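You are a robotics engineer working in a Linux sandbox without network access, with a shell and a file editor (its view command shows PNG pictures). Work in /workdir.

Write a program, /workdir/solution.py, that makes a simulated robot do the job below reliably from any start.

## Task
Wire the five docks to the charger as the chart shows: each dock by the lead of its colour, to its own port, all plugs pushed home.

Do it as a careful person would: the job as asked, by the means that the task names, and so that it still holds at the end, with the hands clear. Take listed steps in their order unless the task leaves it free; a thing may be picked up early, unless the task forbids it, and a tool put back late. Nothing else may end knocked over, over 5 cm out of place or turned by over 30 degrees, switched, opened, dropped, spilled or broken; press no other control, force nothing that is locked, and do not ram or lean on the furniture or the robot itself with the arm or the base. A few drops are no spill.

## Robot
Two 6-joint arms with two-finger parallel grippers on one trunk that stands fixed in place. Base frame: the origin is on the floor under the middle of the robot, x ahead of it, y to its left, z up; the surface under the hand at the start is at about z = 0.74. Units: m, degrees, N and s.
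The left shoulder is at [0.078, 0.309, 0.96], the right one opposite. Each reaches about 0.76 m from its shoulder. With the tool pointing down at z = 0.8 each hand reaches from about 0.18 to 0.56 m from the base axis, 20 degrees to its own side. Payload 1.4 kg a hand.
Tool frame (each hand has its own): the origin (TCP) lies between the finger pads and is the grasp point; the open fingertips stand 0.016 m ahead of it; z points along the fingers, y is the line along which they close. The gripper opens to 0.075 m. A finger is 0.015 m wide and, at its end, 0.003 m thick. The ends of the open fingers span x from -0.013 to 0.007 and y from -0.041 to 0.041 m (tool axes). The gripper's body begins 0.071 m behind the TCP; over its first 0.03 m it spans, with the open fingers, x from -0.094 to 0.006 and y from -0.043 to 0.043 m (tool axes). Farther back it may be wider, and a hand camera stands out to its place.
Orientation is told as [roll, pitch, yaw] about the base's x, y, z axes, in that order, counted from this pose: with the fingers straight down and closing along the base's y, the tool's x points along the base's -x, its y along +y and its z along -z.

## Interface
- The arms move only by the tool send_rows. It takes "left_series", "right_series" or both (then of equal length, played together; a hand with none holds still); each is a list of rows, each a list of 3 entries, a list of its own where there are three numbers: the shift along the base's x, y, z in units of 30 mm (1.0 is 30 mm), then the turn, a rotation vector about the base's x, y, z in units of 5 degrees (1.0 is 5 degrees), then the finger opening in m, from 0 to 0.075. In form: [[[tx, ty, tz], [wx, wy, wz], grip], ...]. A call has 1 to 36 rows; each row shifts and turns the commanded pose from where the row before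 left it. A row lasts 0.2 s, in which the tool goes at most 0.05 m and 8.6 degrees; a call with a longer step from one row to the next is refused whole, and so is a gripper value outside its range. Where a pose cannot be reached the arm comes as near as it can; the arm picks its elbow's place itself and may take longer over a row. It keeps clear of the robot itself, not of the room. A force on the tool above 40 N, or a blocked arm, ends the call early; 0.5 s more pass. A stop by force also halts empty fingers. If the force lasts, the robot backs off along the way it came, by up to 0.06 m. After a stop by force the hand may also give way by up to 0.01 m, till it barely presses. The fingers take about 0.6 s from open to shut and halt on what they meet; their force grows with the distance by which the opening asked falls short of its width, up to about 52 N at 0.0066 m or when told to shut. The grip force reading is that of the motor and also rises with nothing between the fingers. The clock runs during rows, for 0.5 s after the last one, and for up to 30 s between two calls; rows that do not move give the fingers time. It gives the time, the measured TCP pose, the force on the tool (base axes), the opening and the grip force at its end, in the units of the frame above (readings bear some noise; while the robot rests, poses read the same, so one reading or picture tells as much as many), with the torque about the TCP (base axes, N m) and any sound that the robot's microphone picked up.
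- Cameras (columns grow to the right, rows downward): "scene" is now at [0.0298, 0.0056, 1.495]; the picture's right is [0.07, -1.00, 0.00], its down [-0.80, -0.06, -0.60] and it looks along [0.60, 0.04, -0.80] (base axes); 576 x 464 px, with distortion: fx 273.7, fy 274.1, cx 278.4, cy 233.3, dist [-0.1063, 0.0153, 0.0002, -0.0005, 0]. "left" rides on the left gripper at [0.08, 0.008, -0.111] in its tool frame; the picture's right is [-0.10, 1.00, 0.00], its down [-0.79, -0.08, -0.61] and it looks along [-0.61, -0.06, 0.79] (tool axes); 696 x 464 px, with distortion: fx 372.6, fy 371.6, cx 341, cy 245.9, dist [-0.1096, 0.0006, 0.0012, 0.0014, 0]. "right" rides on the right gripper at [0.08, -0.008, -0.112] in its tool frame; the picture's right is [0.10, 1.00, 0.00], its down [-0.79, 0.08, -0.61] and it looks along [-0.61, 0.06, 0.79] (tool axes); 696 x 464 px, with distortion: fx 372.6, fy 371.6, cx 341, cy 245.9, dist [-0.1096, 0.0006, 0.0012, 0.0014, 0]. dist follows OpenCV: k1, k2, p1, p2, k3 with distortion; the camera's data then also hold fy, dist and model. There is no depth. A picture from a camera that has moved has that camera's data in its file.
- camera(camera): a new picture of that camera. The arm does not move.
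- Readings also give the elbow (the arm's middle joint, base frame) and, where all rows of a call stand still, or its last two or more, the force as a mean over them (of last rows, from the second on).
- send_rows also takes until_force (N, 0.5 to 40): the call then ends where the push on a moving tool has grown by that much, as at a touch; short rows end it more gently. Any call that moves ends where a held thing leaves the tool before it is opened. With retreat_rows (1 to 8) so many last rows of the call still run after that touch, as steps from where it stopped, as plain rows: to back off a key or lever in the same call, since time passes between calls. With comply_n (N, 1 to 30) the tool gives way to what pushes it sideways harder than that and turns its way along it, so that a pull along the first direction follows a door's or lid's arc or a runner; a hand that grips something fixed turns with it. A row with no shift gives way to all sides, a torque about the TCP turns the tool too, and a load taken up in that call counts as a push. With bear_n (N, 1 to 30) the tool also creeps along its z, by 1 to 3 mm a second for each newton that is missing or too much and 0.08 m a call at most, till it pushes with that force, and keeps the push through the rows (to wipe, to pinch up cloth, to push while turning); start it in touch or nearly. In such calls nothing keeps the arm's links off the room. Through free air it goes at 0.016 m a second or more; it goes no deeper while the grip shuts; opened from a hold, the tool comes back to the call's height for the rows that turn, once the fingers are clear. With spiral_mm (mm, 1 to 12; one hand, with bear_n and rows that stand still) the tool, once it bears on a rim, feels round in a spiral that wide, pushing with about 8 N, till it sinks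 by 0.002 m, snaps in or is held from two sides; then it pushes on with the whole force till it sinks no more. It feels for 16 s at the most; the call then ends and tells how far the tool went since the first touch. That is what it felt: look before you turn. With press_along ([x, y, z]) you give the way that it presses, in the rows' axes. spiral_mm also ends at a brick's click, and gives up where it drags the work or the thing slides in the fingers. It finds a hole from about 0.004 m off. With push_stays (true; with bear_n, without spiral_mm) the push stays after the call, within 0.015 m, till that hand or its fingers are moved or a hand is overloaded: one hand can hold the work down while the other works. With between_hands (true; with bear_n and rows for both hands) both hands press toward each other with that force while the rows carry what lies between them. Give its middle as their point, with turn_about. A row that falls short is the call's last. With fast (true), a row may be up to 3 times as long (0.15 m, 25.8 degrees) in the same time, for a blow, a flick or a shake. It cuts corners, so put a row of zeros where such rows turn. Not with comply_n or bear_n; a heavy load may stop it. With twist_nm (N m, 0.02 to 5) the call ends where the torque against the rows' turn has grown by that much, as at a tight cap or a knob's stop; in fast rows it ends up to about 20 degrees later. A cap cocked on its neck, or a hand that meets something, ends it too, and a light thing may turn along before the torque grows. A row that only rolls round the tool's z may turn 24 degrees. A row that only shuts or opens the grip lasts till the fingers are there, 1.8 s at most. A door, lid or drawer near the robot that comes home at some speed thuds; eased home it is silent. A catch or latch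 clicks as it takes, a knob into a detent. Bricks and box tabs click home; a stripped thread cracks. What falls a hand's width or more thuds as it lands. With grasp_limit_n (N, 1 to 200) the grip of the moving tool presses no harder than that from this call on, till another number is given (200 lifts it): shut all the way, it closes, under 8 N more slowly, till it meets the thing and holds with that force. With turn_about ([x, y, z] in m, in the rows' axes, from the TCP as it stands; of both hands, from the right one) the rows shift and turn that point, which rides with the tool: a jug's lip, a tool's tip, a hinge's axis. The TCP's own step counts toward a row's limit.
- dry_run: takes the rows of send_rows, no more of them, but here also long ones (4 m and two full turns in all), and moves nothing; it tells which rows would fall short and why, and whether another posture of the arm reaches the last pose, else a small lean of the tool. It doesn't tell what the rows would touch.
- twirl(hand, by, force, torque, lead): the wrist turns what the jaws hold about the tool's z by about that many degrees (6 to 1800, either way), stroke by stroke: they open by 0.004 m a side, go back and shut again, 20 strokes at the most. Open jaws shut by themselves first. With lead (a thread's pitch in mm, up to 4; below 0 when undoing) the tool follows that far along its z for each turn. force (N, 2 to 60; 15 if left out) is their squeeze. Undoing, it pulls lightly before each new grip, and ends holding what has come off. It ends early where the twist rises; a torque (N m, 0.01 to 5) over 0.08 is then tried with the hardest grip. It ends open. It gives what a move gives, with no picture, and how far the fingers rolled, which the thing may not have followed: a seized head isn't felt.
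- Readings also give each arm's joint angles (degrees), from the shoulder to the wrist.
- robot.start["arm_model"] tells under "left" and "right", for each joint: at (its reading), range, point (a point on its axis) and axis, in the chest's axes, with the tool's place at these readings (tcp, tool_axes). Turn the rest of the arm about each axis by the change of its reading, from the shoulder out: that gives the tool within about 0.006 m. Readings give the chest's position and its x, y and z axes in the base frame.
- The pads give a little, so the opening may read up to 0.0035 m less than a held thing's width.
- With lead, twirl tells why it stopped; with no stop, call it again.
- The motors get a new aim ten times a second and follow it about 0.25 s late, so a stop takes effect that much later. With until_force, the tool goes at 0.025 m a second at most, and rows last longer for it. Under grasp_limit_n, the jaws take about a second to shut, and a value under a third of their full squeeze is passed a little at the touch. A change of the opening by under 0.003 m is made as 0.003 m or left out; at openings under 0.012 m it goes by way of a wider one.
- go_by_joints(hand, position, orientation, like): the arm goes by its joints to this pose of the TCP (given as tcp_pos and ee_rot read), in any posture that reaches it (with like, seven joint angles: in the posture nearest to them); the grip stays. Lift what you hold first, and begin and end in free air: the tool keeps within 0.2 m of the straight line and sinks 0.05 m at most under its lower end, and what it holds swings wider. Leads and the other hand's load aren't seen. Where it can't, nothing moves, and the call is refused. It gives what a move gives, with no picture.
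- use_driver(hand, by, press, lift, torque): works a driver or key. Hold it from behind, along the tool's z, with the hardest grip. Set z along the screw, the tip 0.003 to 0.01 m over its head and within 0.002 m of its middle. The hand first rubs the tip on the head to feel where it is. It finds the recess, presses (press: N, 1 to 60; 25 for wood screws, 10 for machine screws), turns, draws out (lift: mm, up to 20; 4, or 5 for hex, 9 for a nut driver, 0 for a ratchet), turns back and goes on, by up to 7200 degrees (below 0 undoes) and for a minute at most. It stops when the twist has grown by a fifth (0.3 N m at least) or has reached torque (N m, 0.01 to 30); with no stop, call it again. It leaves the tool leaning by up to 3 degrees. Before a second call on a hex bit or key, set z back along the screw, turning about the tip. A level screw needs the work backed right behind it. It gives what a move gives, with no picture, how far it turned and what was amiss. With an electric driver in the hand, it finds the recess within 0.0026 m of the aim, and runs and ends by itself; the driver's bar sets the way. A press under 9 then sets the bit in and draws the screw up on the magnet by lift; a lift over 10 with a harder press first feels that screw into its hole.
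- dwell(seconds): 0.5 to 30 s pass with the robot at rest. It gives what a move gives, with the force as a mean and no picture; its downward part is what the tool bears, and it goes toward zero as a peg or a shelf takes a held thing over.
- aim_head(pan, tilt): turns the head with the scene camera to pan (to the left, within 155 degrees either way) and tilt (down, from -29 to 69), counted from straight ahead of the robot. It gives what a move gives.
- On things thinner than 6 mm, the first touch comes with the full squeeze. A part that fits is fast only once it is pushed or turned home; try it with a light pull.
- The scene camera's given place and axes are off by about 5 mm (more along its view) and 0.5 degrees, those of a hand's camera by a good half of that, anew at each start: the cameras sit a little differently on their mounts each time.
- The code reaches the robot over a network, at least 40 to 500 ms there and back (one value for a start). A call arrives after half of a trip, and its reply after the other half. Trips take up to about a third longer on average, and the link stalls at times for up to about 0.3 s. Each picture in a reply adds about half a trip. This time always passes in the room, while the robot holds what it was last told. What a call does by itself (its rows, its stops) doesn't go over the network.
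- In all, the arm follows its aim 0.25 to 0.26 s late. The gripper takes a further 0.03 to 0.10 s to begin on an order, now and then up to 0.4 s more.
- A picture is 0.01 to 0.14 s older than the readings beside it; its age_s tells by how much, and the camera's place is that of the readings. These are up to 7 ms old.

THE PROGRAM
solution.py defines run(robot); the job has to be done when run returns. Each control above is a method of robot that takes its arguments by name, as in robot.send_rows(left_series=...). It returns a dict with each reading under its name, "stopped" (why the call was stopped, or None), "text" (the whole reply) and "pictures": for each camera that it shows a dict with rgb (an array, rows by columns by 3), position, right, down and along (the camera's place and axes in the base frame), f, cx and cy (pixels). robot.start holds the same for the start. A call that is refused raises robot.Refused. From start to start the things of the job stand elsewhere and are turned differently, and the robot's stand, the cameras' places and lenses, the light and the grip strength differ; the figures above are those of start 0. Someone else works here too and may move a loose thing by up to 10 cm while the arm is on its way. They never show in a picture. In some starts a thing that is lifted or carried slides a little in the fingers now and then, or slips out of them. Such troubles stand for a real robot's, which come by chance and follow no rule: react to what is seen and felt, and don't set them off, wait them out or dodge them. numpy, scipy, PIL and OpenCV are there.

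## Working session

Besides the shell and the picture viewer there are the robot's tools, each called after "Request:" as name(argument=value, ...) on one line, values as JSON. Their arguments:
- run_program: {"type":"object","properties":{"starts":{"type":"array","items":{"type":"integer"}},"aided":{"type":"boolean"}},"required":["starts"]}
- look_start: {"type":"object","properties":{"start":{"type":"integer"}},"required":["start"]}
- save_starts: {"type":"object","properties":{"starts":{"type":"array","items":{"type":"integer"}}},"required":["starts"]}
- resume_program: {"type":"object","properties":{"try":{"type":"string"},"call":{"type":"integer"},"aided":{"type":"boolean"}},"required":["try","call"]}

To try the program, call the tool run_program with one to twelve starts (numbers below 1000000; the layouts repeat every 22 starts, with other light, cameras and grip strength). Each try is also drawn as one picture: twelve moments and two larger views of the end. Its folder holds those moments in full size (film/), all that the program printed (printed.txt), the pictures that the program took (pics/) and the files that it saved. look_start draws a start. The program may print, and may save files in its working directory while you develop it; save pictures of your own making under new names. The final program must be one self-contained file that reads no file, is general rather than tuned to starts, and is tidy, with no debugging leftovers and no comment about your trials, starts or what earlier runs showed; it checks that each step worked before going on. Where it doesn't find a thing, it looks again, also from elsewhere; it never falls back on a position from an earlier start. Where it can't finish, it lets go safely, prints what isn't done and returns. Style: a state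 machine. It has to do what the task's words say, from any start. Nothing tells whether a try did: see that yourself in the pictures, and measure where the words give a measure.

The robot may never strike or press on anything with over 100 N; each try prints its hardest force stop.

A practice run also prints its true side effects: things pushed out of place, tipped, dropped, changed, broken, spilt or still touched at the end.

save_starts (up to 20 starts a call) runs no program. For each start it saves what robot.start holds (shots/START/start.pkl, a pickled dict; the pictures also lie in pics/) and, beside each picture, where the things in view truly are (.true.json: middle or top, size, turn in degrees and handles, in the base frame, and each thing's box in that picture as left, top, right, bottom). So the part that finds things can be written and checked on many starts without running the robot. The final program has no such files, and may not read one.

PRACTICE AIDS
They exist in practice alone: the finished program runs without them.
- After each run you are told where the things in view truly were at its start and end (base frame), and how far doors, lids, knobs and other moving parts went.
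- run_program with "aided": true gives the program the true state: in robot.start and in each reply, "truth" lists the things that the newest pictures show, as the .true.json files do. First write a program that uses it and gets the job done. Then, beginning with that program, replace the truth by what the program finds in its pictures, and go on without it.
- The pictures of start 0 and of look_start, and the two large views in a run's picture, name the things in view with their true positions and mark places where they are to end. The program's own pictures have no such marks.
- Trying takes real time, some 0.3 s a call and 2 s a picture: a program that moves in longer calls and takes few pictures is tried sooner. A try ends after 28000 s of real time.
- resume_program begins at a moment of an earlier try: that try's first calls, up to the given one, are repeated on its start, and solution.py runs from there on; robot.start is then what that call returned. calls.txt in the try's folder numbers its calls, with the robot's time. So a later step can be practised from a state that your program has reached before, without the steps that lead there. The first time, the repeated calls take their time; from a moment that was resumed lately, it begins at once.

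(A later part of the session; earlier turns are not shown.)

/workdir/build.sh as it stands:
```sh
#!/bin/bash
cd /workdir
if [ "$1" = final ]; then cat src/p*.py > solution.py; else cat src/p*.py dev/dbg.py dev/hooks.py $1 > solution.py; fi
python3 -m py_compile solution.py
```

```bash
cd /workdir && cat src/p3_head.py
```

```text
# ----------------------------------------------------------------------------
# The things of the job, and what the head camera tells about them.
# ----------------------------------------------------------------------------

COUNT = 5
SOCKET_HEIGHT = TABLE + 0.034
DOCK = np.array([0.09, 0.074, 0.056])           # depth, width, height
CHARGER = np.array([0.09, 0.195, 0.06])
PORT_PITCH = 0.036
CHART_LEAN, HEADER_HEIGHT = 28 * DEG, TABLE + 0.25
FIRST_SWATCH, ROW_PITCH = (216, 76), 41         # pixels in a head-on picture of the chart
TINT_AXES = np.array([[0.707, -0.707, 0], [0.408, 0.408, -0.816]], np.float32)
HEADER_TINT = np.array([-0.35, -0.17])
PALETTE = {"blue": (58, 102, 190), "green": (70, 160, 88), "pink": (230, 146, 183),
           "red": (200, 72, 63), "yellow": (230, 199, 74)}

CELL = 0.002
MAP = np.stack(np.meshgrid(np.arange(0.16, 0.8, CELL), np.arange(-0.75, 0.75, CELL), [0.0],
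                           indexing="ij"), -1)[:, :, 0]


def blur(image, sigma):
    return cv2.GaussianBlur(image.astype(np.float32), (0, 0), sigma)


def disc(radius):
    return cv2.getStructuringElement(cv2.MORPH_ELLIPSE, (2 * radius + 1,) * 2)


def tint(rgb):
    """Colour without its brightness, as a point in the plane; grey is at the origin."""
    return np.log(np.asarray(rgb, np.float32) + 6) @ TINT_AXES.T


def along(hue, colour, spread):
    """How much of a colour each tint holds; zero where its hue is another."""
    share = hue @ colour / (colour @ colour)
    return share * (share * length(colour) > length(hue) * np.cos(spread))


def peaks(score, floor, spacing, most):
    """Indices of the highest local maxima, each at least a spacing from the others."""
    score, found = score.copy(), []
    while len(found) < most and score.max() > floor:
        at = np.array(np.unravel_index(score.argmax(), score.shape))
        found.append(at)
        low, high = np.maximum(at - spacing, 0), at + spacing + 1
        score[low[0]:high[0], low[1]:high[1]] = -np.inf
    return found


def table_tint(*views):
    """The tint and the brightness of the table's top."""
    middle = MAP[60:180:4, 200:550:4] + EZ * TABLE
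    colours = np.vstack([view.sample(view.rgb, middle)[view.sees(middle)] for view in views])
    return np.median(tint(colours), 0), np.median(colours.sum(1))


def bare(hue):
    """Where tints, counted from the table's usual one, may be the table's in daylight or in shade."""
    return (abs(hue[..., 0] - 0.3 * hue[..., 1]) < 0.06) & (abs(hue[..., 1]) < 0.15)


def window_mean(image, xs, ys):
    """Mean of a table map over a window given in metres from each cell."""
    (x0, x1), (y0, y1) = np.round(np.array([xs, ys]) / CELL).astype(int)
    mean = cv2.blur(image.astype(np.float32), (y1 - y0 + 1, x1 - x0 + 1), anchor=(0, 0))
    return ndimage.shift(mean, (-x0, -y0), order=0)


def dock_score(white):
    """How well each cell fits the front edge of a white box with a tab before it."""
    half, thick = DOCK[1] / 2, cv2.morphologyEx(white.astype(np.uint8), cv2.MORPH_OPEN, disc(5))
    return (window_mean(white + thick, (0.002, 0.02), (-half, half))
            + window_mean(white, (-0.018, -0.004), (-0.008, 0.008))
            - window_mean(white, (-0.02, -0.002), (0.016, half))
            - window_mean(white, (-0.02, -0.002), (-half, -0.016))
            - window_mean(thick, (-0.06, -0.03), (-half, half)) * 2) / 2


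def find_fixtures(view):
    """Middles of the front foot edges of the charger and the docks, and the docks' white."""
    ground, bright = table_tint(view)
    top = view.sample(view.rgb, MAP + EZ * TABLE)
    hue, light = tint(blur(top, 1)) - ground, top.sum(-1) / bright
    plain = bare(hue) & (light > 0.4)
    dark = (light < 0.45) & (length(hue) < 0.45) & (light > 0)
    pale = (length(hue - [0.08, 0.18]) < 0.22) & (light > 0.45)

    half = CHARGER[1] / 2
    score = (window_mean(dark, (0.002, 0.03), (-half, half))
             + window_mean(dark, (0.05, 0.08), (-half, half))
             - window_mean(dark, (-0.03, -0.002), (-half, half))
             - window_mean(dark, (0.002, 0.03), (half, half + 0.02)) / 2
             - window_mean(dark, (0.002, 0.03), (-half - 0.02, -half)) / 2)
    score[window_mean(plain, (-0.1, -0.02), (-half, half)) < 0.4] = 0
    found = peaks(score, 1.0, 1, 1)
    if not found:
        raise Setback("no charger in view")
    charger = MAP[tuple(found[0])] + EZ * TABLE

    # A dock is warmer in tint than the table before it, in whatever light; or it is burnt out.
    before = cv2.medianBlur((hue[..., 1] * 400 + 128).clip(0, 255).astype(np.uint8), 35)
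    warmth = hue[..., 1] - (np.roll(before, 35, 0) - 128.0) / 400 + (top.max(-1) > 250)
    score = np.max([dock_score(pale & (warmth > least)) for least in (0.05, 0.08, 0.11)], 0)
    score[window_mean(plain, (-0.1, -0.03), (-DOCK[1] / 2, DOCK[1] / 2)) < 0.4] = 0
    score[MAP[..., 0] > charger[0] + CHARGER[0] / 2] = 0
    found = peaks(score, 1.1, np.array([40, 35]), COUNT)
    if len(found) < COUNT:
        raise Setback(f"only {len(found)} docks in view")
    docks = np.array(sorted((MAP[tuple(at)] + EZ * TABLE for at in found), key=lambda p: -p[1]))
    return charger, docks, np.median([tint(top[i + 3:i + 25, j - 12:j + 13]) for i, j in found], (0, 1, 2))


def blobs(mask, least):
    """Pixel lists (column, row) of the mask's parts, the largest first."""
    count, labels, stats, _ = cv2.connectedComponentsWithStats(mask.astype(np.uint8))
    order = sorted(range(1, count), key=lambda k: -stats[k, cv2.CC_STAT_AREA])
    return [np.argwhere(labels == k)[:, ::-1] for k in order if stats[k, cv2.CC_STAT_AREA] >= least]


def find_chart(view, white):
    """A grid of points on the chart: the board under a bar of the header's colour, with a column of swatches."""
    header = along(tint(blur(view.rgb, 1.0)) - white, HEADER_TINT, 17 * DEG) > 0.3
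    for radius in (5, 9, 3):
        bars = cv2.morphologyEx(header.astype(np.uint8), cv2.MORPH_CLOSE, disc(radius))
        for bar in blobs(cv2.morphologyEx(bars, cv2.MORPH_OPEN, disc(2)), 400):
            corners = cv2.boxPoints(cv2.minAreaRect(bar))
            corners = corners[np.argsort(corners[:, 0])]
            left, right = view.on_plane(corners.reshape(2, 2, 2).mean(1), 2, HEADER_HEIGHT)
            across = right - left
            down = np.cross(across, EZ) * np.sin(CHART_LEAN) - EZ * length(across) * np.cos(CHART_LEAN)
            s, t = np.meshgrid(np.linspace(-0.05, 1.05, 440), np.linspace(0, 0.75, 300))
            board = left + s[..., None] * across + t[..., None] * down
            if chart_rows(view, board):
                return board
    raise Setback("no chart in view")


def dark_strokes(grey, radius):
    paper = cv2.morphologyEx(grey, cv2.MORPH_CLOSE, disc(radius))
    return (paper - grey) / (paper + 20)


def light_strokes(grey, radius):
    return cv2.morphologyEx(np.log(grey + 25), cv2.MORPH_TOPHAT, disc(radius))


def chart_rows(view, board):
    """For each row of the chart its swatch's tint and the ink of its name and its number."""
    rgb = view.sample(view.rgb, board, cv2.INTER_CUBIC)
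    hue = tint(blur(rgb, 1.5))
    hue -= np.median(hue[50:260, 40:400], (0, 1))
    patches = blobs(cv2.morphologyEx((length(hue) > 0.13).astype(np.uint8), cv2.MORPH_OPEN, disc(6)), 350)
    spots = np.array([patch.mean(0) for patch in patches if len(patch) < 1600]).reshape(-1, 2)
    steps = (spots[:, 1] - FIRST_SWATCH[1]) / ROW_PITCH
    index = steps.round()
    fits = (abs(spots[:, 0] - FIRST_SWATCH[0]) < 16) & (abs(steps - index) < 0.4) & (0 <= index) & (index < COUNT)
    if len(set(index[fits])) < COUNT - 1:
        return None
    slope, first = np.polyfit(index[fits], spots[fits], 1)
    ink = dark_strokes(rgb.mean(-1).astype(np.float32), 6)
    return [(np.median(hue[y - 6:y + 7, x - 10:x + 11], (0, 1)),
             ink[y - 13:y + 14, x - 190:x - 26], ink[y - 17:y + 18, x + 129:x + 184])
            for x, y in (first + np.outer(range(COUNT), slope)).round().astype(int)]


def glyph(ink, size, trim=(0, 0)):
    """Writing cut to its outline and brought to one size, with unit contrast."""
    spans = []
    for profile in (np.sort(ink, 0)[-4:].mean(0), ink.mean(1) if size[0] > size[1] else ink.max(1)):
        inked = np.nonzero(profile >= 0.6 * profile.min() + 0.4 * profile.max())[0]
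        spans.append(np.array([inked[0] - 0.5, inked[-1] + 0.5]))
    xs, ys = spans[0] + np.array(trim) * np.ptp(spans[0]), spans[1]
    grid = np.meshgrid(*(np.linspace(*(s + np.ptp(s) * np.array([-2, 2]) / n), n, dtype=np.float32)
                         for s, n in zip((xs, ys), size)))
    image = blur(cv2.remap(ink, *grid, cv2.INTER_LINEAR), 1.2)
    image -= image.mean(1, keepdims=True) if size[0] > size[1] else image.mean()
    return image.ravel() / (length(image.ravel()) + 1e-9)


def likeness(written, labels, size):
    """How well each piece of writing matches each label, allowing for a loose cut."""
    cuts = list(itertools.product(np.linspace(-2, 2, 5) / size[0], repeat=2))
    ours = np.array([[glyph(ink, size, cut) for cut in cuts] for ink in written])
    return (ours @ np.array([glyph(ink, size) for ink in labels]).T).max(1)


def chart_scores(rows, docks, ports):
    """How well each row of the chart matches each lead's colour, each dock's name and each port's number."""
    swatches, names, numbers = zip(*rows)
    return [-length(np.array(swatches)[:, None] - tint(list(PALETTE.values()))),
            likeness(names, [dock.label for dock in docks], (110, 16)),
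            likeness(numbers, [port.label for port in ports], (16, 22))]


def best_match(scores):
    """The one-to-one match with the highest score, and its lead over the next best."""
    orders = np.array(list(itertools.permutations(range(len(scores)))))
    totals = scores[np.arange(len(scores)), orders].sum(1)
    second, first = np.argsort(totals)[-2:]
    return orders[first], totals[first] - totals[second]
```

```bash
cd /workdir && ./build.sh final && cp solution.py tmp/final_079.py && wc -l solution.py && head -40 solution.py && grep -n "print(" solution.py && grep -n "truth\|open(\|pickle\|imwrite" solution.py; python3 -m pyflakes solution.py 2>&1 | head
```

```text
2208 solution.py
import itertools

import cv2
import numpy as np
from scipy import ndimage
from scipy.optimize import least_squares, lsq_linear
from scipy.spatial.transform import Rotation

# ----------------------------------------------------------------------------
# Geometry. Lengths in metres, angles in radians, z up, x into the sockets.
# ----------------------------------------------------------------------------

DEG = np.pi / 180
EX, EY, EZ = np.eye(3)
TABLE = 0.74
SIDES = ("left", "right")


class Setback(Exception):
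    """A step did not work; the state machine decides what to try next."""


def turn(axis, angle):
    """Rotation matrices about the x, y or z axis (0, 1, 2)."""
    angle = np.asarray(angle, float)
    i, j = (axis + 1) % 3, (axis + 2) % 3
    m = np.zeros(angle.shape + (3, 3))
    m[..., axis, axis] = 1
    m[..., i, i] = m[..., j, j] = np.cos(angle)
    m[..., j, i] = np.sin(angle)
    m[..., i, j] = -m[..., j, i]
    return m


def tool_axes(yaw, pitch, roll=0.0):
    """Tool axes with the fingers pitched forward from straight down."""
    return turn(2, yaw) @ turn(0, roll) @ turn(1, np.pi - np.asarray(pitch))


def spin(vector):
1486:                print(f"{state.__name__}: {trouble}")
1617:            print(f"chart: the {name} lead joins dock {dock + 1} and port {port + 1}, from the left")
2095:        print(f"{self.end.name} is " + ("in, to be looked at" if self.end.doubted else "home"))
2128:                print(f"{end.name} is not home")
2180:                print(f"setting down: {trouble}")
2202:            print(f"finish: {trouble}")
2204:        print("not done: " + ", ".join(left) if left else "all five docks are wired")
python3.13: No module named pyflakes
```

Request:
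run_program(starts=[700,701,702,703,704,705,706,707,708,709,710,711])

```text
start 700: the program ran to its end; ended at 3859 s after 1610 calls; force stops 0; side effects: charge red lead a on the floor; charge red lead b on the floor; picture: runs/079_start700/film.png
truly, at the start (base frame, m): blue lead middle [0.429, 0.108, 0.742]; blue flat plug middle [0.426, 0.354, 0.745], turned 1.0 degrees; blue small plug middle [0.431, -0.138, 0.745], turned -179.0 degrees; green lead middle [0.395, -0.075, 0.746]; green flat plug middle [0.333, 0.157, 0.745], turned 12.0 degrees; green small plug middle [0.433, -0.307, 0.745], turned 176.0 degrees; pink lead middle [0.523, 0.039, 0.742]; pink flat plug middle [0.506, 0.285, 0.745], turned 4.0 degrees; pink small plug middle [0.54, -0.206, 0.745], turned -171.0 degrees; yellow lead middle [0.374, 0.125, 0.744]; yellow flat plug middle [0.368, 0.371, 0.745], turned -1.0 degrees; yellow small plug middle [0.375, -0.121, 0.75], turned -180.0 degrees; red lead middle [0.379, 0.021, 0.743]; red flat plug middle [0.413, 0.257, 0.745], turned -16.0 degrees; red small plug middle [0.362, -0.218, 0.745], turned 173.0 degrees; cordless nail buffer middle [0.533, -0.38, 0.861], turned -90.0 degrees
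truly, at the end (base frame, m): blue lead middle [0.426, 0.292, 0.755]; blue flat plug middle [0.551, 0.131, 0.774], turned -90.0 degrees; blue small plug middle [0.471, 0.48, 0.774], turned -89.0 degrees; green lead middle [0.396, 0.256, 0.759]; green flat plug middle [0.551, 0.167, 0.774], turned -90.0 degrees; green small plug middle [0.47, 0.39, 0.774], turned -90.0 degrees; pink lead middle [0.43, -0.036, 0.754]; pink flat plug middle [0.551, 0.059, 0.774], turned -90.0 degrees; pink small plug middle [0.551, -0.15, 0.774], turned -90.0 degrees; yellow lead middle [0.437, -0.085, 0.757]; yellow flat plug middle [0.551, 0.095, 0.774], turned -90.0 degrees; yellow small plug middle [0.471, -0.289, 0.774], turned -92.0 degrees; red lead middle [0.369, -0.444, 0.01]; red flat plug middle [0.341, -0.651, 0.008], turned -29.0 degrees; red small plug middle [0.238, -0.337, 0.006], turned -129.0 degrees; cordless toothbrush middle [0.533, 0.48, 0.883], turned -90.0 degrees
ger plug can be taken
tug: no piece of the cord of the red lead's charger plug can be taken
tug: no piece of the cord of the red lead's charger plug can be taken
tug: no piece of the cord of the red lead's charger plug can be taken
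tug: no piece of the cord of the red lead's charger plug can be taken
tug: no piece of the cord of the red lead's charger plug can be taken
tug: no piece of the cord of the red lead's charger plug can be taken
tug: no piece of the cord of the red lead's charger plug can be taken
tug: no piece of the cord of the red lead's charger plug can be taken
tug: no piece of the cord of the red lead's charger plug can be taken
tug: no piece of the cord of the red lead's dock plug can be taken
tug: no piece of the cord of the red lead's dock plug can be taken
tug: no piece of the cord of the red lead's dock plug can be taken
tug: no piece of the cord of the red lead's dock plug can be taken
tug: no piece of the cord of the red lead's dock plug can be taken
tug: no piece of the cord of the red lead's dock plug can be taken
tug: no piece of the cord of the red lead's dock plug can be taken
tug: no piece of the cord of the red lead's dock plug can be taken
tug: no piece of the cord of the red lead's dock plug can be taken
tug: no piece of the cord of the red lead's dock plug can be taken
tug: no piece of the cord of the red lead's dock plug can be taken
tug: no piece of the cord of the red lead's dock plug can be taken
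tug: no piece of the cord of the red lead's charger plug can be taken
tug: no piece of the cord of the red lead's charger plug can be taken
tug: no piece of the cord of the red lead's charger plug can be taken
tug: no piece of the cord of the red lead's charger plug can be taken
tug: no piece of the cord of the red lead's charger plug can be taken
tug: no piece of the cord of the red lead's charger plug can be taken
tug: no piece of the cord of the red lead's charger plug can be taken
tug: no piece of the cord of the red lead's charger plug can be taken
tug: no piece of the cord of the red lead's charger plug can be taken
tug: no piece of the cord of the red lead's charger plug can be taken
tug: no piece of the cord of the red lead's charger plug can be taken
tug: no piece of the cord of the red lead's charger plug can be taken
tug: no piece of the cord of the red lead's charger plug can be taken
tug: no piece of the cord of the red lead's charger plug can be taken
not done: the red lead's charger plug, the red lead's dock plug

start 701: the program ran to its end; ended at 818 s after 356 calls; force stops 0; side effects: none; picture: runs/079_start701/film.png
truly, at the start (base frame, m): blue lead middle [0.427, 0.0, 0.744]; blue flat plug middle [0.435, 0.243, 0.745], turned -10.0 degrees; blue small plug middle [0.444, -0.245, 0.745], turned -175.0 degrees; green lead middle [0.335, -0.087, 0.742]; green flat plug middle [0.335, 0.159, 0.745], turned 0.0 degrees; green small plug middle [0.335, -0.332, 0.745], turned -180.0 degrees; pink lead middle [0.53, -0.046, 0.742]; pink flat plug middle [0.54, 0.2, 0.745], turned -3.0 degrees; pink small plug middle [0.519, -0.291, 0.745], turned 177.0 degrees; yellow lead middle [0.404, 0.081, 0.742]; yellow flat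 plug middle [0.416, 0.326, 0.745], turned -3.0 degrees; yellow small plug middle [0.393, -0.165, 0.745], turned 177.0 degrees; red lead middle [0.447, -0.068, 0.745]; red flat plug middle [0.415, 0.174, 0.748], turned 5.0 degrees; red small plug middle [0.467, -0.307, 0.745], turned 175.0 degrees; cordless foot file middle [0.533, -0.39, 0.86], turned -90.0 degrees
truly, at the end (base frame, m): blue lead middle [0.424, 0.194, 0.754]; blue flat plug middle [0.551, 0.031, 0.774], turned -90.0 degrees; blue small plug middle [0.471, 0.38, 0.774], turned -90.0 degrees; green lead middle [0.396, 0.156, 0.759]; green flat plug middle [0.551, 0.067, 0.774], turned -90.0 degrees; green small plug middle [0.47, 0.29, 0.774], turned -90.0 degrees; pink lead middle [0.43, -0.136, 0.752]; pink flat plug middle [0.551, -0.041, 0.774], turned -90.0 degrees; pink small plug middle [0.551, -0.25, 0.774], turned -90.0 degrees; yellow lead middle [0.44, -0.191, 0.759]; yellow flat plug middle [0.551, -0.005, 0.773], turned -90.0 degrees; yellow small plug middle [0.471, -0.39, 0.774], turned -91.0 degrees; red lead middle [0.453, -0.274, 0.758]; red flat plug middle [0.551, -0.077, 0.774], turned -89.0 degrees; red small plug middle [0.469, -0.479, 0.774], turned -92.0 degrees; cordless nail buffer middle [0.533, -0.48, 0.861], turned -90.0 degrees
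chart: the blue lead joins dock 1 and port 2, from the left
chart: the green lead joins dock 2 and port 1, from the left
chart: the pink lead joins dock 3 and port 4, from the left
chart: the red lead joins dock 5 and port 5, from the left
chart: the yellow lead joins dock 4 and port 3, from the left
the red lead's dock plug is home
the yellow lead's dock plug is home
the pink lead's dock plug is home
the red lead's charger plug is home
the pink lead's charger plug is home
the yellow lead's charger plug is home
the blue lead's dock plug is home
the blue lead's charger plug is home
the green lead's dock plug is home
the green lead's charger plug is home
all five docks are wired

start 702: the program ran to its end; ended at 953 s after 435 calls; force stops 2, the hardest at 40 N; side effects: none; picture: runs/079_start702/film.png
truly, at the start (base frame, m): blue lead middle [0.433, 0.131, 0.742]; blue flat plug middle [0.426, 0.377, 0.745], turned 2.0 degrees; blue small plug middle [0.44, -0.115, 0.745], turned -178.0 degrees; green lead middle [0.336, 0.054, 0.743]; green flat plug middle [0.328, 0.301, 0.746], turned 2.0 degrees; green small plug middle [0.336, -0.19, 0.745], turned 178.0 degrees; pink lead middle [0.516, 0.023, 0.742]; pink flat plug middle [0.57, 0.263, 0.745], turned -13.0 degrees; pink small plug middle [0.462, -0.217, 0.745], turned 167.0 degrees; yellow lead middle [0.373, 0.047, 0.742]; yellow flat plug middle [0.383, 0.29, 0.745], turned 5.0 degrees; yellow small plug middle [0.369, -0.198, 0.745], turned 178.0 degrees; red lead middle [0.359, 0.143, 0.743]; red flat plug middle [0.328, 0.385, 0.745], turned 8.0 degrees; red small plug middle [0.4, -0.097, 0.745], turned -168.0 degrees; cordless toothbrush middle [0.533, 0.48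, 0.883], turned -90.0 degrees
truly, at the end (base frame, m): blue lead middle [0.424, 0.293, 0.754]; blue flat plug middle [0.551, 0.131, 0.774], turned -90.0 degrees; blue small plug middle [0.471, 0.48, 0.774], turned -89.0 degrees; green lead middle [0.396, 0.255, 0.759]; green flat plug middle [0.55, 0.167, 0.774], turned -90.0 degrees; green small plug middle [0.47, 0.39, 0.774], turned -90.0 degrees; pink lead middle [0.43, -0.035, 0.753]; pink flat plug middle [0.551, 0.059, 0.774], turned -90.0 degrees; pink small plug middle [0.551, -0.15, 0.774], turned -90.0 degrees; yellow lead middle [0.44, -0.091, 0.756]; yellow flat plug middle [0.551, 0.095, 0.774], turned -89.0 degrees; yellow small plug middle [0.471, -0.29, 0.774], turned -91.0 degrees; red lead middle [0.449, -0.174, 0.766]; red flat plug middle [0.551, 0.023, 0.773], turned -90.0 degrees; red small plug middle [0.47, -0.379, 0.774], turned -92.0 degrees; cordless toothbrush middle [0.533, 0.48, 0.883], turned -90.0 degrees
chart: the blue lead joins dock 1 and port 2, from the left
chart: the green lead joins dock 2 and port 1, from the left
chart: the pink lead joins dock 3 and port 4, from the left
chart: the red lead joins dock 5 and port 5, from the left
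chart: the yellow lead joins dock 4 and port 3, from the left
the red lead's dock plug is home
the yellow lead's dock plug is home
the pink lead's dock plug is home
the yellow lead's charger plug is home
the red lead's charger plug is home
the pink lead's charger plug is home
the blue lead's dock plug is home
the blue lead's charger plug is home
the green lead's dock plug is home
the green lead's charger plug is home
all five docks are wired

start 703: the program ran to its end; ended at 2026 s after 807 calls; force stops 0; side effects: none; picture: runs/079_start703/film.png
truly, at the start (base frame, m): blue lead middle [0.322, 0.057, 0.742]; blue flat plug middle [0.286, 0.299, 0.745], turned 7.0 degrees; blue small plug middle [0.353, -0.186, 0.745], turned -176.0 degrees; green lead middle [0.229, -0.109, 0.742]; green flat plug middle [0.224, 0.137, 0.745], turned 1.0 degrees; green small plug middle [0.234, -0.354, 0.745], turned -179.0 degrees; pink lead middle [0.367, -0.062, 0.742]; pink flat plug middle [0.381, 0.183, 0.745], turned -3.0 degrees; pink small plug middle [0.355, -0.308, 0.745], turned 176.0 degrees; yellow lead middle [0.307, 0.012, 0.743]; yellow flat plug middle [0.333, 0.255, 0.745], turned -5.0 degrees; yellow small plug middle [0.279, -0.229, 0.745], turned 174.0 degrees; red lead middle [0.3, -0.09, 0.744]; red flat plug middle [0.302, 0.149, 0.748], turned -6.0 degrees; red small plug middle [0.293, -0.329, 0.745], turned 174.0 degrees; cordless face brush middle [0.513, -0.25, 0.865], turned -90.0 degrees
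truly, at the end (base frame, m): blue lead middle [0.324, 0.194, 0.757]; blue flat plug middle [0.451, 0.031, 0.774], turned -91.0 degrees; blue small plug middle [0.371, 0.38, 0.774], turned -89.0 degrees; green lead middle [0.31, 0.142, 0.757]; green flat plug middle [0.451, 0.067, 0.774], turned 90.0 degrees; green small plug middle [0.37, 0.29, 0.774], turned -90.0 degrees; pink lead middle [0.337, -0.119, 0.753]; pink flat plug middle [0.451, -0.041, 0.774], turned -90.0 degrees; pink small plug middle [0.451, -0.25, 0.774], turned -91.0 degrees; yellow lead middle [0.348, -0.192, 0.757]; yellow flat plug middle [0.451, -0.005, 0.774], turned -90.0 degrees; yellow small plug middle [0.371, -0.39, 0.774], turned -91.0 degrees; red lead middle [0.349, -0.272, 0.761]; red flat plug middle [0.451, -0.077, 0.774], turned -89.0 degrees; red small plug middle [0.37, -0.479, 0.774], turned -91.0 degrees; cordless nail buffer middle [0.433, -0.48, 0.861], turned -90.0 degrees
chart: the blue lead joins dock 1 and port 2, from the left
chart: the green lead joins dock 2 and port 1, from the left
chart: the pink lead joins dock 3 and port 4, from the left
chart: the red lead joins dock 5 and port 5, from the left
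chart: the yellow lead joins dock 4 and port 3, from the left
the red lead's dock plug is home
the yellow lead's dock plug is home
the pink lead's dock plug is home
the red lead's charger plug is home
the yellow lead's charger plug is home
the pink lead's charger plug is home
grasp: the blue lead's charger plug does not lie where it was seen
tug: the fingers closed to 0.0 m on the cord of the green lead's dock plug
tug: something is in the fingers' way at the green lead's dock plug
the blue lead's dock plug is home
the blue lead's charger plug is home
grasp: the fingers closed to 0.01 m on the green lead's dock plug
grasp: the fingers closed to 0.01 m on the green lead's dock plug
the green lead's charger plug is home
the green lead's dock plug is home
all five docks are wired

start 704: the program ran to its end; ended at 828 s after 348 calls; force stops 0; side effects: none; picture: runs/079_start704/film.png
truly, at the start (base frame, m): blue lead middle [0.449, -0.026, 0.743]; blue flat plug middle [0.45, 0.219, 0.745], turned 0.0 degrees; blue small plug middle [0.456, -0.27, 0.746], turned -178.0 degrees; green lead middle [0.451, -0.186, 0.744]; green flat plug middle [0.519, 0.048, 0.746], turned -17.0 degrees; green small plug middle [0.393, -0.422, 0.745], turned 166.0 degrees; pink lead middle [0.514, -0.036, 0.742]; pink flat plug middle [0.516, 0.209, 0.745], turned 0.0 degrees; pink small plug middle [0.511, -0.283, 0.745], turned 180.0 degrees; yellow lead middle [0.332, -0.011, 0.742]; yellow flat plug middle [0.344, 0.234, 0.745], turned -3.0 degrees; yellow small plug middle [0.32, -0.257, 0.745], turned 177.0 degrees; red lead middle [0.389, -0.079, 0.742]; red flat plug middle [0.402, 0.167, 0.745], turned -3.0 degrees; red small plug middle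 [0.377, -0.323, 0.745], turned 177.0 degrees; cordless toothbrush middle [0.533, 0.38, 0.883], turned -90.0 degrees
truly, at the end (base frame, m): blue lead middle [0.426, 0.193, 0.755]; blue flat plug middle [0.551, 0.031, 0.774], turned -90.0 degrees; blue small plug middle [0.471, 0.38, 0.774], turned -89.0 degrees; green lead middle [0.396, 0.156, 0.76]; green flat plug middle [0.551, 0.067, 0.774], turned -90.0 degrees; green small plug middle [0.47, 0.29, 0.774], turned -90.0 degrees; pink lead middle [0.43, -0.132, 0.753]; pink flat plug middle [0.551, -0.041, 0.774], turned -90.0 degrees; pink small plug middle [0.551, -0.25, 0.774], turned -90.0 degrees; yellow lead middle [0.44, -0.19, 0.757]; yellow flat plug middle [0.551, -0.005, 0.774], turned -90.0 degrees; yellow small plug middle [0.47, -0.389, 0.774], turned -91.0 degrees; red lead middle [0.452, -0.274, 0.761]; red flat plug middle [0.551, -0.077, 0.774], turned -90.0 degrees; red small plug middle [0.47, -0.479, 0.774], turned -91.0 degrees; cordless nail buffer middle [0.533, -0.48, 0.861], turned -90.0 degrees
chart: the blue lead joins dock 1 and port 2, from the left
chart: the green lead joins dock 2 and port 1, from the left
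chart: the pink lead joins dock 3 and port 4, from the left
chart: the red lead joins dock 5 and port 5, from the left
chart: the yellow lead joins dock 4 and port 3, from the left
the red lead's dock plug is home
the yellow lead's dock plug is home
the pink lead's dock plug is home
the red lead's charger plug is home
the yellow lead's charger plug is home
the pink lead's charger plug is home
the blue lead's dock plug is home
the blue lead's charger plug is home
the green lead's dock plug is home
the green lead's charger plug is home
all five docks are wired

start 705: the program ran to its end; ended at 968 s after 410 calls; force stops 0; side effects: none; picture: runs/079_start705/film.png
truly, at the start (base frame, m): blue lead middle [0.378, -0.005, 0.742]; blue flat plug middle [0.368, 0.24, 0.745], turned 2.0 degrees; blue small plug middle [0.388, -0.251, 0.745], turned -178.0 degrees; green lead middle [0.285, -0.116, 0.742]; green flat plug middle [0.306, 0.128, 0.745], turned -3.0 degrees; green small plug middle [0.27, -0.36, 0.745], turned 175.0 degrees; pink lead middle [0.44, -0.035, 0.742]; pink flat plug middle [0.448, 0.211, 0.745], turned -2.0 degrees; pink small plug middle [0.433, -0.281, 0.745], turned 178.0 degrees; yellow lead middle [0.292, -0.004, 0.743]; yellow flat plug middle [0.274, 0.235, 0.745], turned -3.0 degrees; yellow small plug middle [0.313, -0.243, 0.745], turned 180.0 degrees; red lead middle [0.349, -0.084, 0.742]; red flat plug middle [0.349, 0.162, 0.745], turned 0.0 degrees; red small plug middle [0.349, -0.329, 0.745], turned -180.0 degrees; cordless foot file middle [0.483, -0.39, 0.86], turned -90.0 degrees
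truly, at the end (base frame, m): blue lead middle [0.379, 0.203, 0.755]; blue flat plug middle [0.501, 0.031, 0.773], turned 90.0 degrees; blue small plug middle [0.421, 0.38, 0.774], turned -89.0 degrees; green lead middle [0.345, 0.159, 0.757]; green flat plug middle [0.501, 0.067, 0.773], turned -90.0 degrees; green small plug middle [0.42, 0.29, 0.773], turned -90.0 degrees; pink lead middle [0.38, -0.137, 0.754]; pink flat plug middle [0.501, -0.041, 0.774], turned -90.0 degrees; pink small plug middle [0.501, -0.25, 0.774], turned -90.0 degrees; yellow lead middle [0.391, -0.191, 0.757]; yellow flat plug middle [0.501, -0.005, 0.774], turned -90.0 degrees; yellow small plug middle [0.421, -0.39, 0.774], turned -91.0 degrees; red lead middle [0.402, -0.274, 0.762]; red flat plug middle [0.501, -0.077, 0.774], turned -90.0 degrees; red small plug middle [0.42, -0.479, 0.774], turned -91.0 degrees; cordless nail buffer middle [0.483, -0.48, 0.861], turned -90.0 degrees
chart: the blue lead joins dock 1 and port 2, from the left
chart: the green lead joins dock 2 and port 1, from the left
chart: the pink lead joins dock 3 and port 4, from the left
chart: the red lead joins dock 5 and port 5, from the left
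chart: the yellow lead joins dock 4 and port 3, from the left
the red lead's dock plug is home
the pink lead's dock plug is home
the red lead's charger plug is home
the yellow lead's dock plug is home
grasp: something is in the fingers' way at the yellow lead's charger plug
the yellow lead's charger plug is home
the pink lead's charger plug is home
the blue lead's dock plug is home
the blue lead's charger plug is home
the green lead's dock plug is home
the green lead's charger plug is home
all five docks are wired

start 706: the program ran to its end; ended at 1181 s after 477 calls; force stops 1, the hardest at 40 N; side effects: none; picture: runs/079_start706/film.png
truly, at the start (base frame, m): blue lead middle [0.498, 0.06, 0.742]; blue flat plug middle [0.543, 0.302, 0.745], turned -5.0 degrees; blue small plug middle [0.452, -0.184, 0.745], turned 171.0 degrees; green lead middle [0.326, 0.146, 0.742]; green flat plug middle [0.32, 0.392, 0.745], turned 1.0 degrees; green small plug middle [0.332, -0.099, 0.745], turned -179.0 degrees; pink lead middle [0.502, 0.096, 0.743]; pink flat plug middle [0.474, 0.335, 0.745], turned 5.0 degrees; pink small plug middle [0.516, -0.142, 0.745], turned 174.0 degrees; yellow lead middle [0.365, 0.18, 0.742]; yellow flat plug middle [0.359, 0.426, 0.745], turned 1.0 degrees; yellow small plug middle [0.371, -0.066, 0.745], turned -179.0 degrees; red lead middle [0.41, 0.11, 0.742]; red flat plug middle [0.409, 0.355, 0.745], turned 0.0 degrees; red small plug middle [0.41, -0.135, 0.745], turned -180.0 degrees; cordless flosser middle [0.533, 0.44, 0.881], turned -90.0 degrees
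truly, at the end (base frame, m): blue lead middle [0.459, 0.365, 0.751]; blue flat plug middle [0.551, 0.181, 0.774], turned 90.0 degrees; blue small plug middle [0.471, 0.53, 0.774], turned -90.0 degrees; green lead middle [0.396, 0.308, 0.758]; green flat plug middle [0.551, 0.217, 0.774], turned -91.0 degrees; green small plug middle [0.47, 0.44, 0.774], turned -90.0 degrees; pink lead middle [0.43, 0.014, 0.753]; pink flat plug middle [0.551, 0.109, 0.774], turned -90.0 degrees; pink small plug middle [0.551, -0.1, 0.774], turned -91.0 degrees; yellow lead middle [0.44, -0.041, 0.756]; yellow flat plug middle [0.551, 0.145, 0.774], turned -89.0 degrees; yellow small plug middle [0.471, -0.24, 0.774], turned -91.0 degrees; red lead middle [0.452, -0.125, 0.762]; red flat plug middle [0.551, 0.073, 0.774], turned -89.0 degrees; red small plug middle [0.47, -0.33, 0.774], turned -91.0 degrees; cordless toothbrush middle [0.533, 0.53, 0.883], turned -90.0 degrees
chart: the blue lead joins dock 1 and port 2, from the left
chart: the green lead joins dock 2 and port 1, from the left
chart: the pink lead joins dock 3 and port 4, from the left
chart: the red lead joins dock 5 and port 5, from the left
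chart: the yellow lead joins dock 4 and port 3, from the left
the red lead's dock plug is home
the pink lead's dock plug is home
the red lead's charger plug is home
the yellow lead's dock plug is home
grasp: something is in the fingers' way at the yellow lead's charger plug
the yellow lead's charger plug is home
the pink lead's charger plug is home
the blue lead's dock plug is home
the blue lead's charger plug is home
the green lead's dock plug is home
the green lead's charger plug is home
all five docks are wired

start 707: the program ran to its end; ended at 991 s after 433 calls; force stops 0; side effects: none; picture: runs/079_start707/film.png
truly, at the start (base frame, m): blue lead middle [0.387, 0.136, 0.742]; blue flat plug middle [0.378, 0.382, 0.745], turned 2.0 degrees; blue small plug middle [0.394, -0.11, 0.745], turned -178.0 degrees; green lead middle [0.294, -0.012, 0.742]; green flat plug middle [0.288, 0.234, 0.745], turned 2.0 degrees; green small plug middle [0.301, -0.256, 0.745], turned -178.0 degrees; pink lead middle [0.442, 0.018, 0.742]; pink flat plug middle [0.457, 0.264, 0.745], turned -3.0 degrees; pink small plug middle [0.427, -0.227, 0.745], turned 177.0 degrees; yellow lead middle [0.363, 0.132, 0.745]; yellow flat plug middle [0.33, 0.368, 0.745], turned 6.0 degrees; yellow small plug middle [0.336, -0.096, 0.746], turned 162.0 degrees; red lead middle [0.361, -0.041, 0.742]; red flat plug middle [0.361, 0.197, 0.745], turned -3.0 degrees; red small plug middle [0.375, -0.28, 0.745], turned -178.0 degrees; cordless flosser middle [0.483, 0.39, 0.881], turned -90.0 degrees
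truly, at the end (base frame, m): blue lead middle [0.375, 0.293, 0.755]; blue flat plug middle [0.501, 0.131, 0.774], turned -90.0 degrees; blue small plug middle [0.421, 0.48, 0.774], turned -89.0 degrees; green lead middle [0.346, 0.257, 0.759]; green flat plug middle [0.501, 0.167, 0.774], turned -90.0 degrees; green small plug middle [0.42, 0.39, 0.774], turned -90.0 degrees; pink lead middle [0.38, -0.036, 0.754]; pink flat plug middle [0.501, 0.059, 0.774], turned -90.0 degrees; pink small plug middle [0.501, -0.15, 0.774], turned -90.0 degrees; yellow lead middle [0.39, -0.091, 0.757]; yellow flat plug middle [0.501, 0.095, 0.774], turned -89.0 degrees; yellow small plug middle [0.421, -0.29, 0.774], turned -91.0 degrees; red lead middle [0.399, -0.174, 0.766]; red flat plug middle [0.501, 0.023, 0.774], turned -90.0 degrees; red small plug middle [0.42, -0.38, 0.774], turned -92.0 degrees; cordless toothbrush middle [0.483, 0.48, 0.883], turned -90.0 degrees
chart: the blue lead joins dock 1 and port 2, from the left
chart: the green lead joins dock 2 and port 1, from the left
chart: the pink lead joins dock 3 and port 4, from the left
chart: the red lead joins dock 5 and port 5, from the left
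chart: the yellow lead joins dock 4 and port 3, from the left
the red lead's dock plug is home
the pink lead's dock plug is home
the yellow lead's dock plug is home
grasp: something is in the fingers' way at the yellow lead's charger plug
the yellow lead's charger plug is home
the red lead's charger plug is home
the pink lead's charger plug is home
the blue lead's dock plug is home
the blue lead's charger plug is home
the green lead's dock plug is home
the green lead's charger plug is home
all five docks are wired

start 708: the program ran to its end; ended at 1059 s after 456 calls; force stops 0; side effects: none; picture: runs/079_start708/film.png
truly, at the start (base frame, m): blue lead middle [0.358, -0.039, 0.742]; blue flat plug middle [0.354, 0.207, 0.745], turned 1.0 degrees; blue small plug middle [0.361, -0.285, 0.745], turned -179.0 degrees; green lead middle [0.263, -0.189, 0.742]; green flat plug middle [0.237, 0.055, 0.745], turned 7.0 degrees; green small plug middle [0.287, -0.432, 0.745], turned -176.0 degrees; pink lead middle [0.43, -0.059, 0.742]; pink flat plug middle [0.456, 0.186, 0.745], turned -6.0 degrees; pink small plug middle [0.404, -0.303, 0.745], turned 174.0 degrees; yellow lead middle [0.3, -0.113, 0.745]; yellow flat plug middle [0.286, 0.13, 0.745], turned 16.0 degrees; yellow small plug middle [0.269, -0.355, 0.745], turned 176.0 degrees; red lead middle [0.284, -0.009, 0.742]; red flat plug middle [0.235, 0.229, 0.745], turned 10.0 degrees; red small plug middle [0.328, -0.246, 0.745], turned -170.0 degrees; cordless face brush middle [0.513, -0.25, 0.865], turned -90.0 degrees
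truly, at the end (base frame, m): blue lead middle [0.33, 0.204, 0.755]; blue flat plug middle [0.451, 0.031, 0.774], turned 90.0 degrees; blue small plug middle [0.371, 0.38, 0.774], turned -89.0 degrees; green lead middle [0.296, 0.159, 0.758]; green flat plug middle [0.451, 0.067, 0.774], turned -90.0 degrees; green small plug middle [0.369, 0.29, 0.773], turned -90.0 degrees; pink lead middle [0.329, -0.136, 0.753]; pink flat plug middle [0.451, -0.041, 0.773], turned -90.0 degrees; pink small plug middle [0.451, -0.25, 0.773], turned -90.0 degrees; yellow lead middle [0.35, -0.192, 0.757]; yellow flat plug middle [0.451, -0.005, 0.774], turned -89.0 degrees; yellow small plug middle [0.371, -0.389, 0.773], turned -92.0 degrees; red lead middle [0.347, -0.273, 0.763]; red flat plug middle [0.451, -0.077, 0.774], turned -89.0 degrees; red small plug middle [0.37, -0.479, 0.774], turned -92.0 degrees; cordless nail buffer middle [0.433, -0.48, 0.861], turned -90.0 degrees
chart: the blue lead joins dock 1 and port 2, from the left
chart: the green lead joins dock 2 and port 1, from the left
chart: the pink lead joins dock 3 and port 4, from the left
chart: the red lead joins dock 5 and port 5, from the left
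chart: the yellow lead joins dock 4 and port 3, from the left
the yellow lead's dock plug is home
grasp: the fingers closed to 0.0133 m on the pink lead's dock plug
the pink lead's dock plug is home
the red lead's dock plug is home
the yellow lead's charger plug is home
the red lead's charger plug is home
the pink lead's charger plug is home
the blue lead's dock plug is home
the blue lead's charger plug is home
the green lead's dock plug is home
the green lead's charger plug is home
all five docks are wired

start 709: the program ran to its end; ended at 900 s after 358 calls; force stops 1, the hardest at 40 N; side effects: none; picture: runs/079_start709/film.png
truly, at the start (base frame, m): blue lead middle [0.515, -0.065, 0.743]; blue flat plug middle [0.563, 0.176, 0.745], turned -3.0 degrees; blue small plug middle [0.451, -0.302, 0.745], turned 170.0 degrees; green lead middle [0.35, -0.114, 0.742]; green flat plug middle [0.358, 0.132, 0.745], turned -2.0 degrees; green small plug middle [0.341, -0.359, 0.745], turned 178.0 degrees; pink lead middle [0.504, -0.042, 0.742]; pink flat plug middle [0.515, 0.197, 0.745], turned -5.0 degrees; pink small plug middle [0.492, -0.281, 0.745], turned 169.0 degrees; yellow lead middle [0.407, 0.081, 0.743]; yellow flat plug middle [0.425, 0.323, 0.745], turned -5.0 degrees; yellow small plug middle [0.394, -0.16, 0.745], turned -179.0 degrees; red lead middle [0.417, -0.061, 0.743]; red flat plug middle [0.433, 0.178, 0.745], turned -3.0 degrees; red small plug middle [0.405, -0.302, 0.745], turned 176.0 degrees; cordless flosser middle [0.533, 0.29, 0.881], turned -90.0 degrees
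truly, at the end (base frame, m): blue lead middle [0.426, 0.192, 0.755]; blue flat plug middle [0.551, 0.031, 0.774], turned -90.0 degrees; blue small plug middle [0.471, 0.38, 0.774], turned -89.0 degrees; green lead middle [0.396, 0.157, 0.759]; green flat plug middle [0.551, 0.067, 0.773], turned -90.0 degrees; green small plug middle [0.47, 0.29, 0.774], turned -90.0 degrees; pink lead middle [0.43, -0.134, 0.753]; pink flat plug middle [0.551, -0.04, 0.774], turned -91.0 degrees; pink small plug middle [0.551, -0.25, 0.774], turned -90.0 degrees; yellow lead middle [0.441, -0.191, 0.757]; yellow flat plug middle [0.551, -0.005, 0.774], turned -90.0 degrees; yellow small plug middle [0.471, -0.39, 0.774], turned -91.0 degrees; red lead middle [0.452, -0.274, 0.761]; red flat plug middle [0.551, -0.077, 0.774], turned -90.0 degrees; red small plug middle [0.47, -0.479, 0.774], turned -92.0 degrees; cordless nail buffer middle [0.533, -0.48, 0.861], turned -90.0 degrees
chart: the blue lead joins dock 1 and port 2, from the left
chart: the green lead joins dock 2 and port 1, from the left
chart: the pink lead joins dock 3 and port 4, from the left
chart: the red lead joins dock 5 and port 5, from the left
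chart: the yellow lead joins dock 4 and port 3, from the left
the red lead's dock plug is home
the yellow lead's dock plug is home
the pink lead's dock plug is home
the red lead's charger plug is home
the yellow lead's charger plug is home
the pink lead's charger plug is home
the blue lead's dock plug is home
the blue lead's charger plug is home
the green lead's dock plug is home
the green lead's charger plug is home
all five docks are wired

start 710: the program ran to its end; ended at 1653 s after 701 calls; force stops 0; side effects: none; picture: runs/079_start710/film.png
truly, at the start (base frame, m): blue lead middle [0.431, -0.095, 0.742]; blue flat plug middle [0.485, 0.142, 0.745], turned -10.0 degrees; blue small plug middle [0.38, -0.334, 0.745], turned 168.0 degrees; green lead middle [0.273, 0.021, 0.742]; green flat plug middle [0.276, 0.266, 0.745], turned -1.0 degrees; green small plug middle [0.27, -0.224, 0.745], turned 179.0 degrees; pink lead middle [0.503, 0.057, 0.742]; pink flat plug middle [0.559, 0.295, 0.745], turned -15.0 degrees; pink small plug middle [0.472, -0.187, 0.745], turned 176.0 degrees; yellow lead middle [0.317, 0.089, 0.742]; yellow flat plug middle [0.295, 0.334, 0.745], turned 5.0 degrees; yellow small plug middle [0.339, -0.157, 0.745], turned -175.0 degrees; red lead middle [0.433, -0.002, 0.744]; red flat plug middle [0.474, 0.234, 0.745], turned -11.0 degrees; red small plug middle [0.415, -0.243, 0.747], turned 173.0 degrees; cordless face brush middle [0.563, -0.2, 0.865], turned -90.0 degrees
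truly, at the end (base frame, m): blue lead middle [0.376, 0.243, 0.754]; blue flat plug middle [0.501, 0.081, 0.774], turned -90.0 degrees; blue small plug middle [0.421, 0.43, 0.774], turned -90.0 degrees; green lead middle [0.345, 0.207, 0.758]; green flat plug middle [0.501, 0.117, 0.774], turned -91.0 degrees; green small plug middle [0.419, 0.339, 0.773], turned -88.0 degrees; pink lead middle [0.381, -0.082, 0.754]; pink flat plug middle [0.501, 0.009, 0.774], turned -90.0 degrees; pink small plug middle [0.501, -0.2, 0.774], turned -90.0 degrees; yellow lead middle [0.39, -0.142, 0.758]; yellow flat plug middle [0.501, 0.045, 0.774], turned 91.0 degrees; yellow small plug middle [0.421, -0.34, 0.774], turned -6.0 degrees; red lead middle [0.402, -0.224, 0.761]; red flat plug middle [0.501, -0.027, 0.774], turned -90.0 degrees; red small plug middle [0.42, -0.43, 0.774], turned -91.0 degrees; cordless toothbrush middle [0.483, 0.43, 0.883], turned -90.0 degrees
chart: the blue lead joins dock 1 and port 2, from the left
chart: the green lead joins dock 2 and port 1, from the left
chart: the pink lead joins dock 3 and port 4, from the left
chart: the red lead joins dock 5 and port 5, from the left
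chart: the yellow lead joins dock 4 and port 3, from the left
the red lead's dock plug is home
the pink lead's dock plug is home
the red lead's charger plug is home
the yellow lead's dock plug is home
the yellow lead's charger plug is home
the pink lead's charger plug is home
the blue lead's dock plug is home
the blue lead's charger plug is home
align: the green lead's dock plug sits askew in the hand
the green lead's dock plug is not home
align: the green lead's dock plug sits askew in the hand
the green lead's dock plug is not home
align: the green lead's dock plug sits askew in the hand
the green lead's dock plug is not home
the green lead's dock plug is home
the green lead's charger plug is home
all five docks are wired

start 711: the program ran to its end; ended at 1027 s after 464 calls; force stops 0; side effects: none; picture: runs/079_start711/film.png
truly, at the start (base frame, m): blue lead middle [0.403, 0.07, 0.742]; blue flat plug middle [0.403, 0.316, 0.745], turned 0.0 degrees; blue small plug middle [0.403, -0.176, 0.745], turned -180.0 degrees; green lead middle [0.309, -0.032, 0.742]; green flat plug middle [0.308, 0.213, 0.745], turned 1.0 degrees; green small plug middle [0.315, -0.277, 0.745], turned -179.0 degrees; pink lead middle [0.467, 0.037, 0.742]; pink flat plug middle [0.446, 0.282, 0.745], turned 5.0 degrees; pink small plug middle [0.487, -0.209, 0.745], turned -175.0 degrees; yellow lead middle [0.38, 0.178, 0.744]; yellow flat plug middle [0.375, 0.421, 0.745], turned 4.0 degrees; yellow small plug middle [0.329, -0.055, 0.745], turned 155.0 degrees; red lead middle [0.332, 0.057, 0.748]; red flat plug middle [0.361, 0.298, 0.748], turned 56.0 degrees; red small plug middle [0.347, -0.187, 0.746], turned -128.0 degrees; cordless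 flosser middle [0.483, 0.39, 0.881], turned -90.0 degrees
truly, at the end (base frame, m): blue lead middle [0.376, 0.292, 0.755]; blue flat plug middle [0.501, 0.131, 0.774], turned -90.0 degrees; blue small plug middle [0.421, 0.48, 0.774], turned -90.0 degrees; green lead middle [0.346, 0.255, 0.759]; green flat plug middle [0.501, 0.167, 0.773], turned -90.0 degrees; green small plug middle [0.42, 0.39, 0.774], turned -89.0 degrees; pink lead middle [0.38, -0.036, 0.753]; pink flat plug middle [0.501, 0.059, 0.774], turned -90.0 degrees; pink small plug middle [0.501, -0.15, 0.774], turned -90.0 degrees; yellow lead middle [0.39, -0.091, 0.757]; yellow flat plug middle [0.501, 0.095, 0.774], turned -89.0 degrees; yellow small plug middle [0.421, -0.29, 0.774], turned -91.0 degrees; red lead middle [0.402, -0.175, 0.767]; red flat plug middle [0.501, 0.023, 0.773], turned 91.0 degrees; red small plug middle [0.42, -0.379, 0.774], turned 88.0 degrees; cordless toothbrush middle [0.483, 0.48, 0.883], turned -90.0 degrees
chart: the blue lead joins dock 1 and port 2, from the left
chart: the green lead joins dock 2 and port 1, from the left
chart: the pink lead joins dock 3 and port 4, from the left
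chart: the red lead joins dock 5 and port 5, from the left
chart: the yellow lead joins dock 4 and port 3, from the left
grasp: the fingers closed to 0.0099 m on the red lead's dock plug
the red lead's dock plug is home
grasp: something is in the fingers' way at the yellow lead's dock plug
the yellow lead's dock plug is home
the pink lead's dock plug is home
the yellow lead's charger plug is home
the red lead's charger plug is home
the pink lead's charger plug is home
the blue lead's dock plug is home
the blue lead's charger plug is home
the green lead's dock plug is home
the green lead's charger plug is home
all five docks are wired
```

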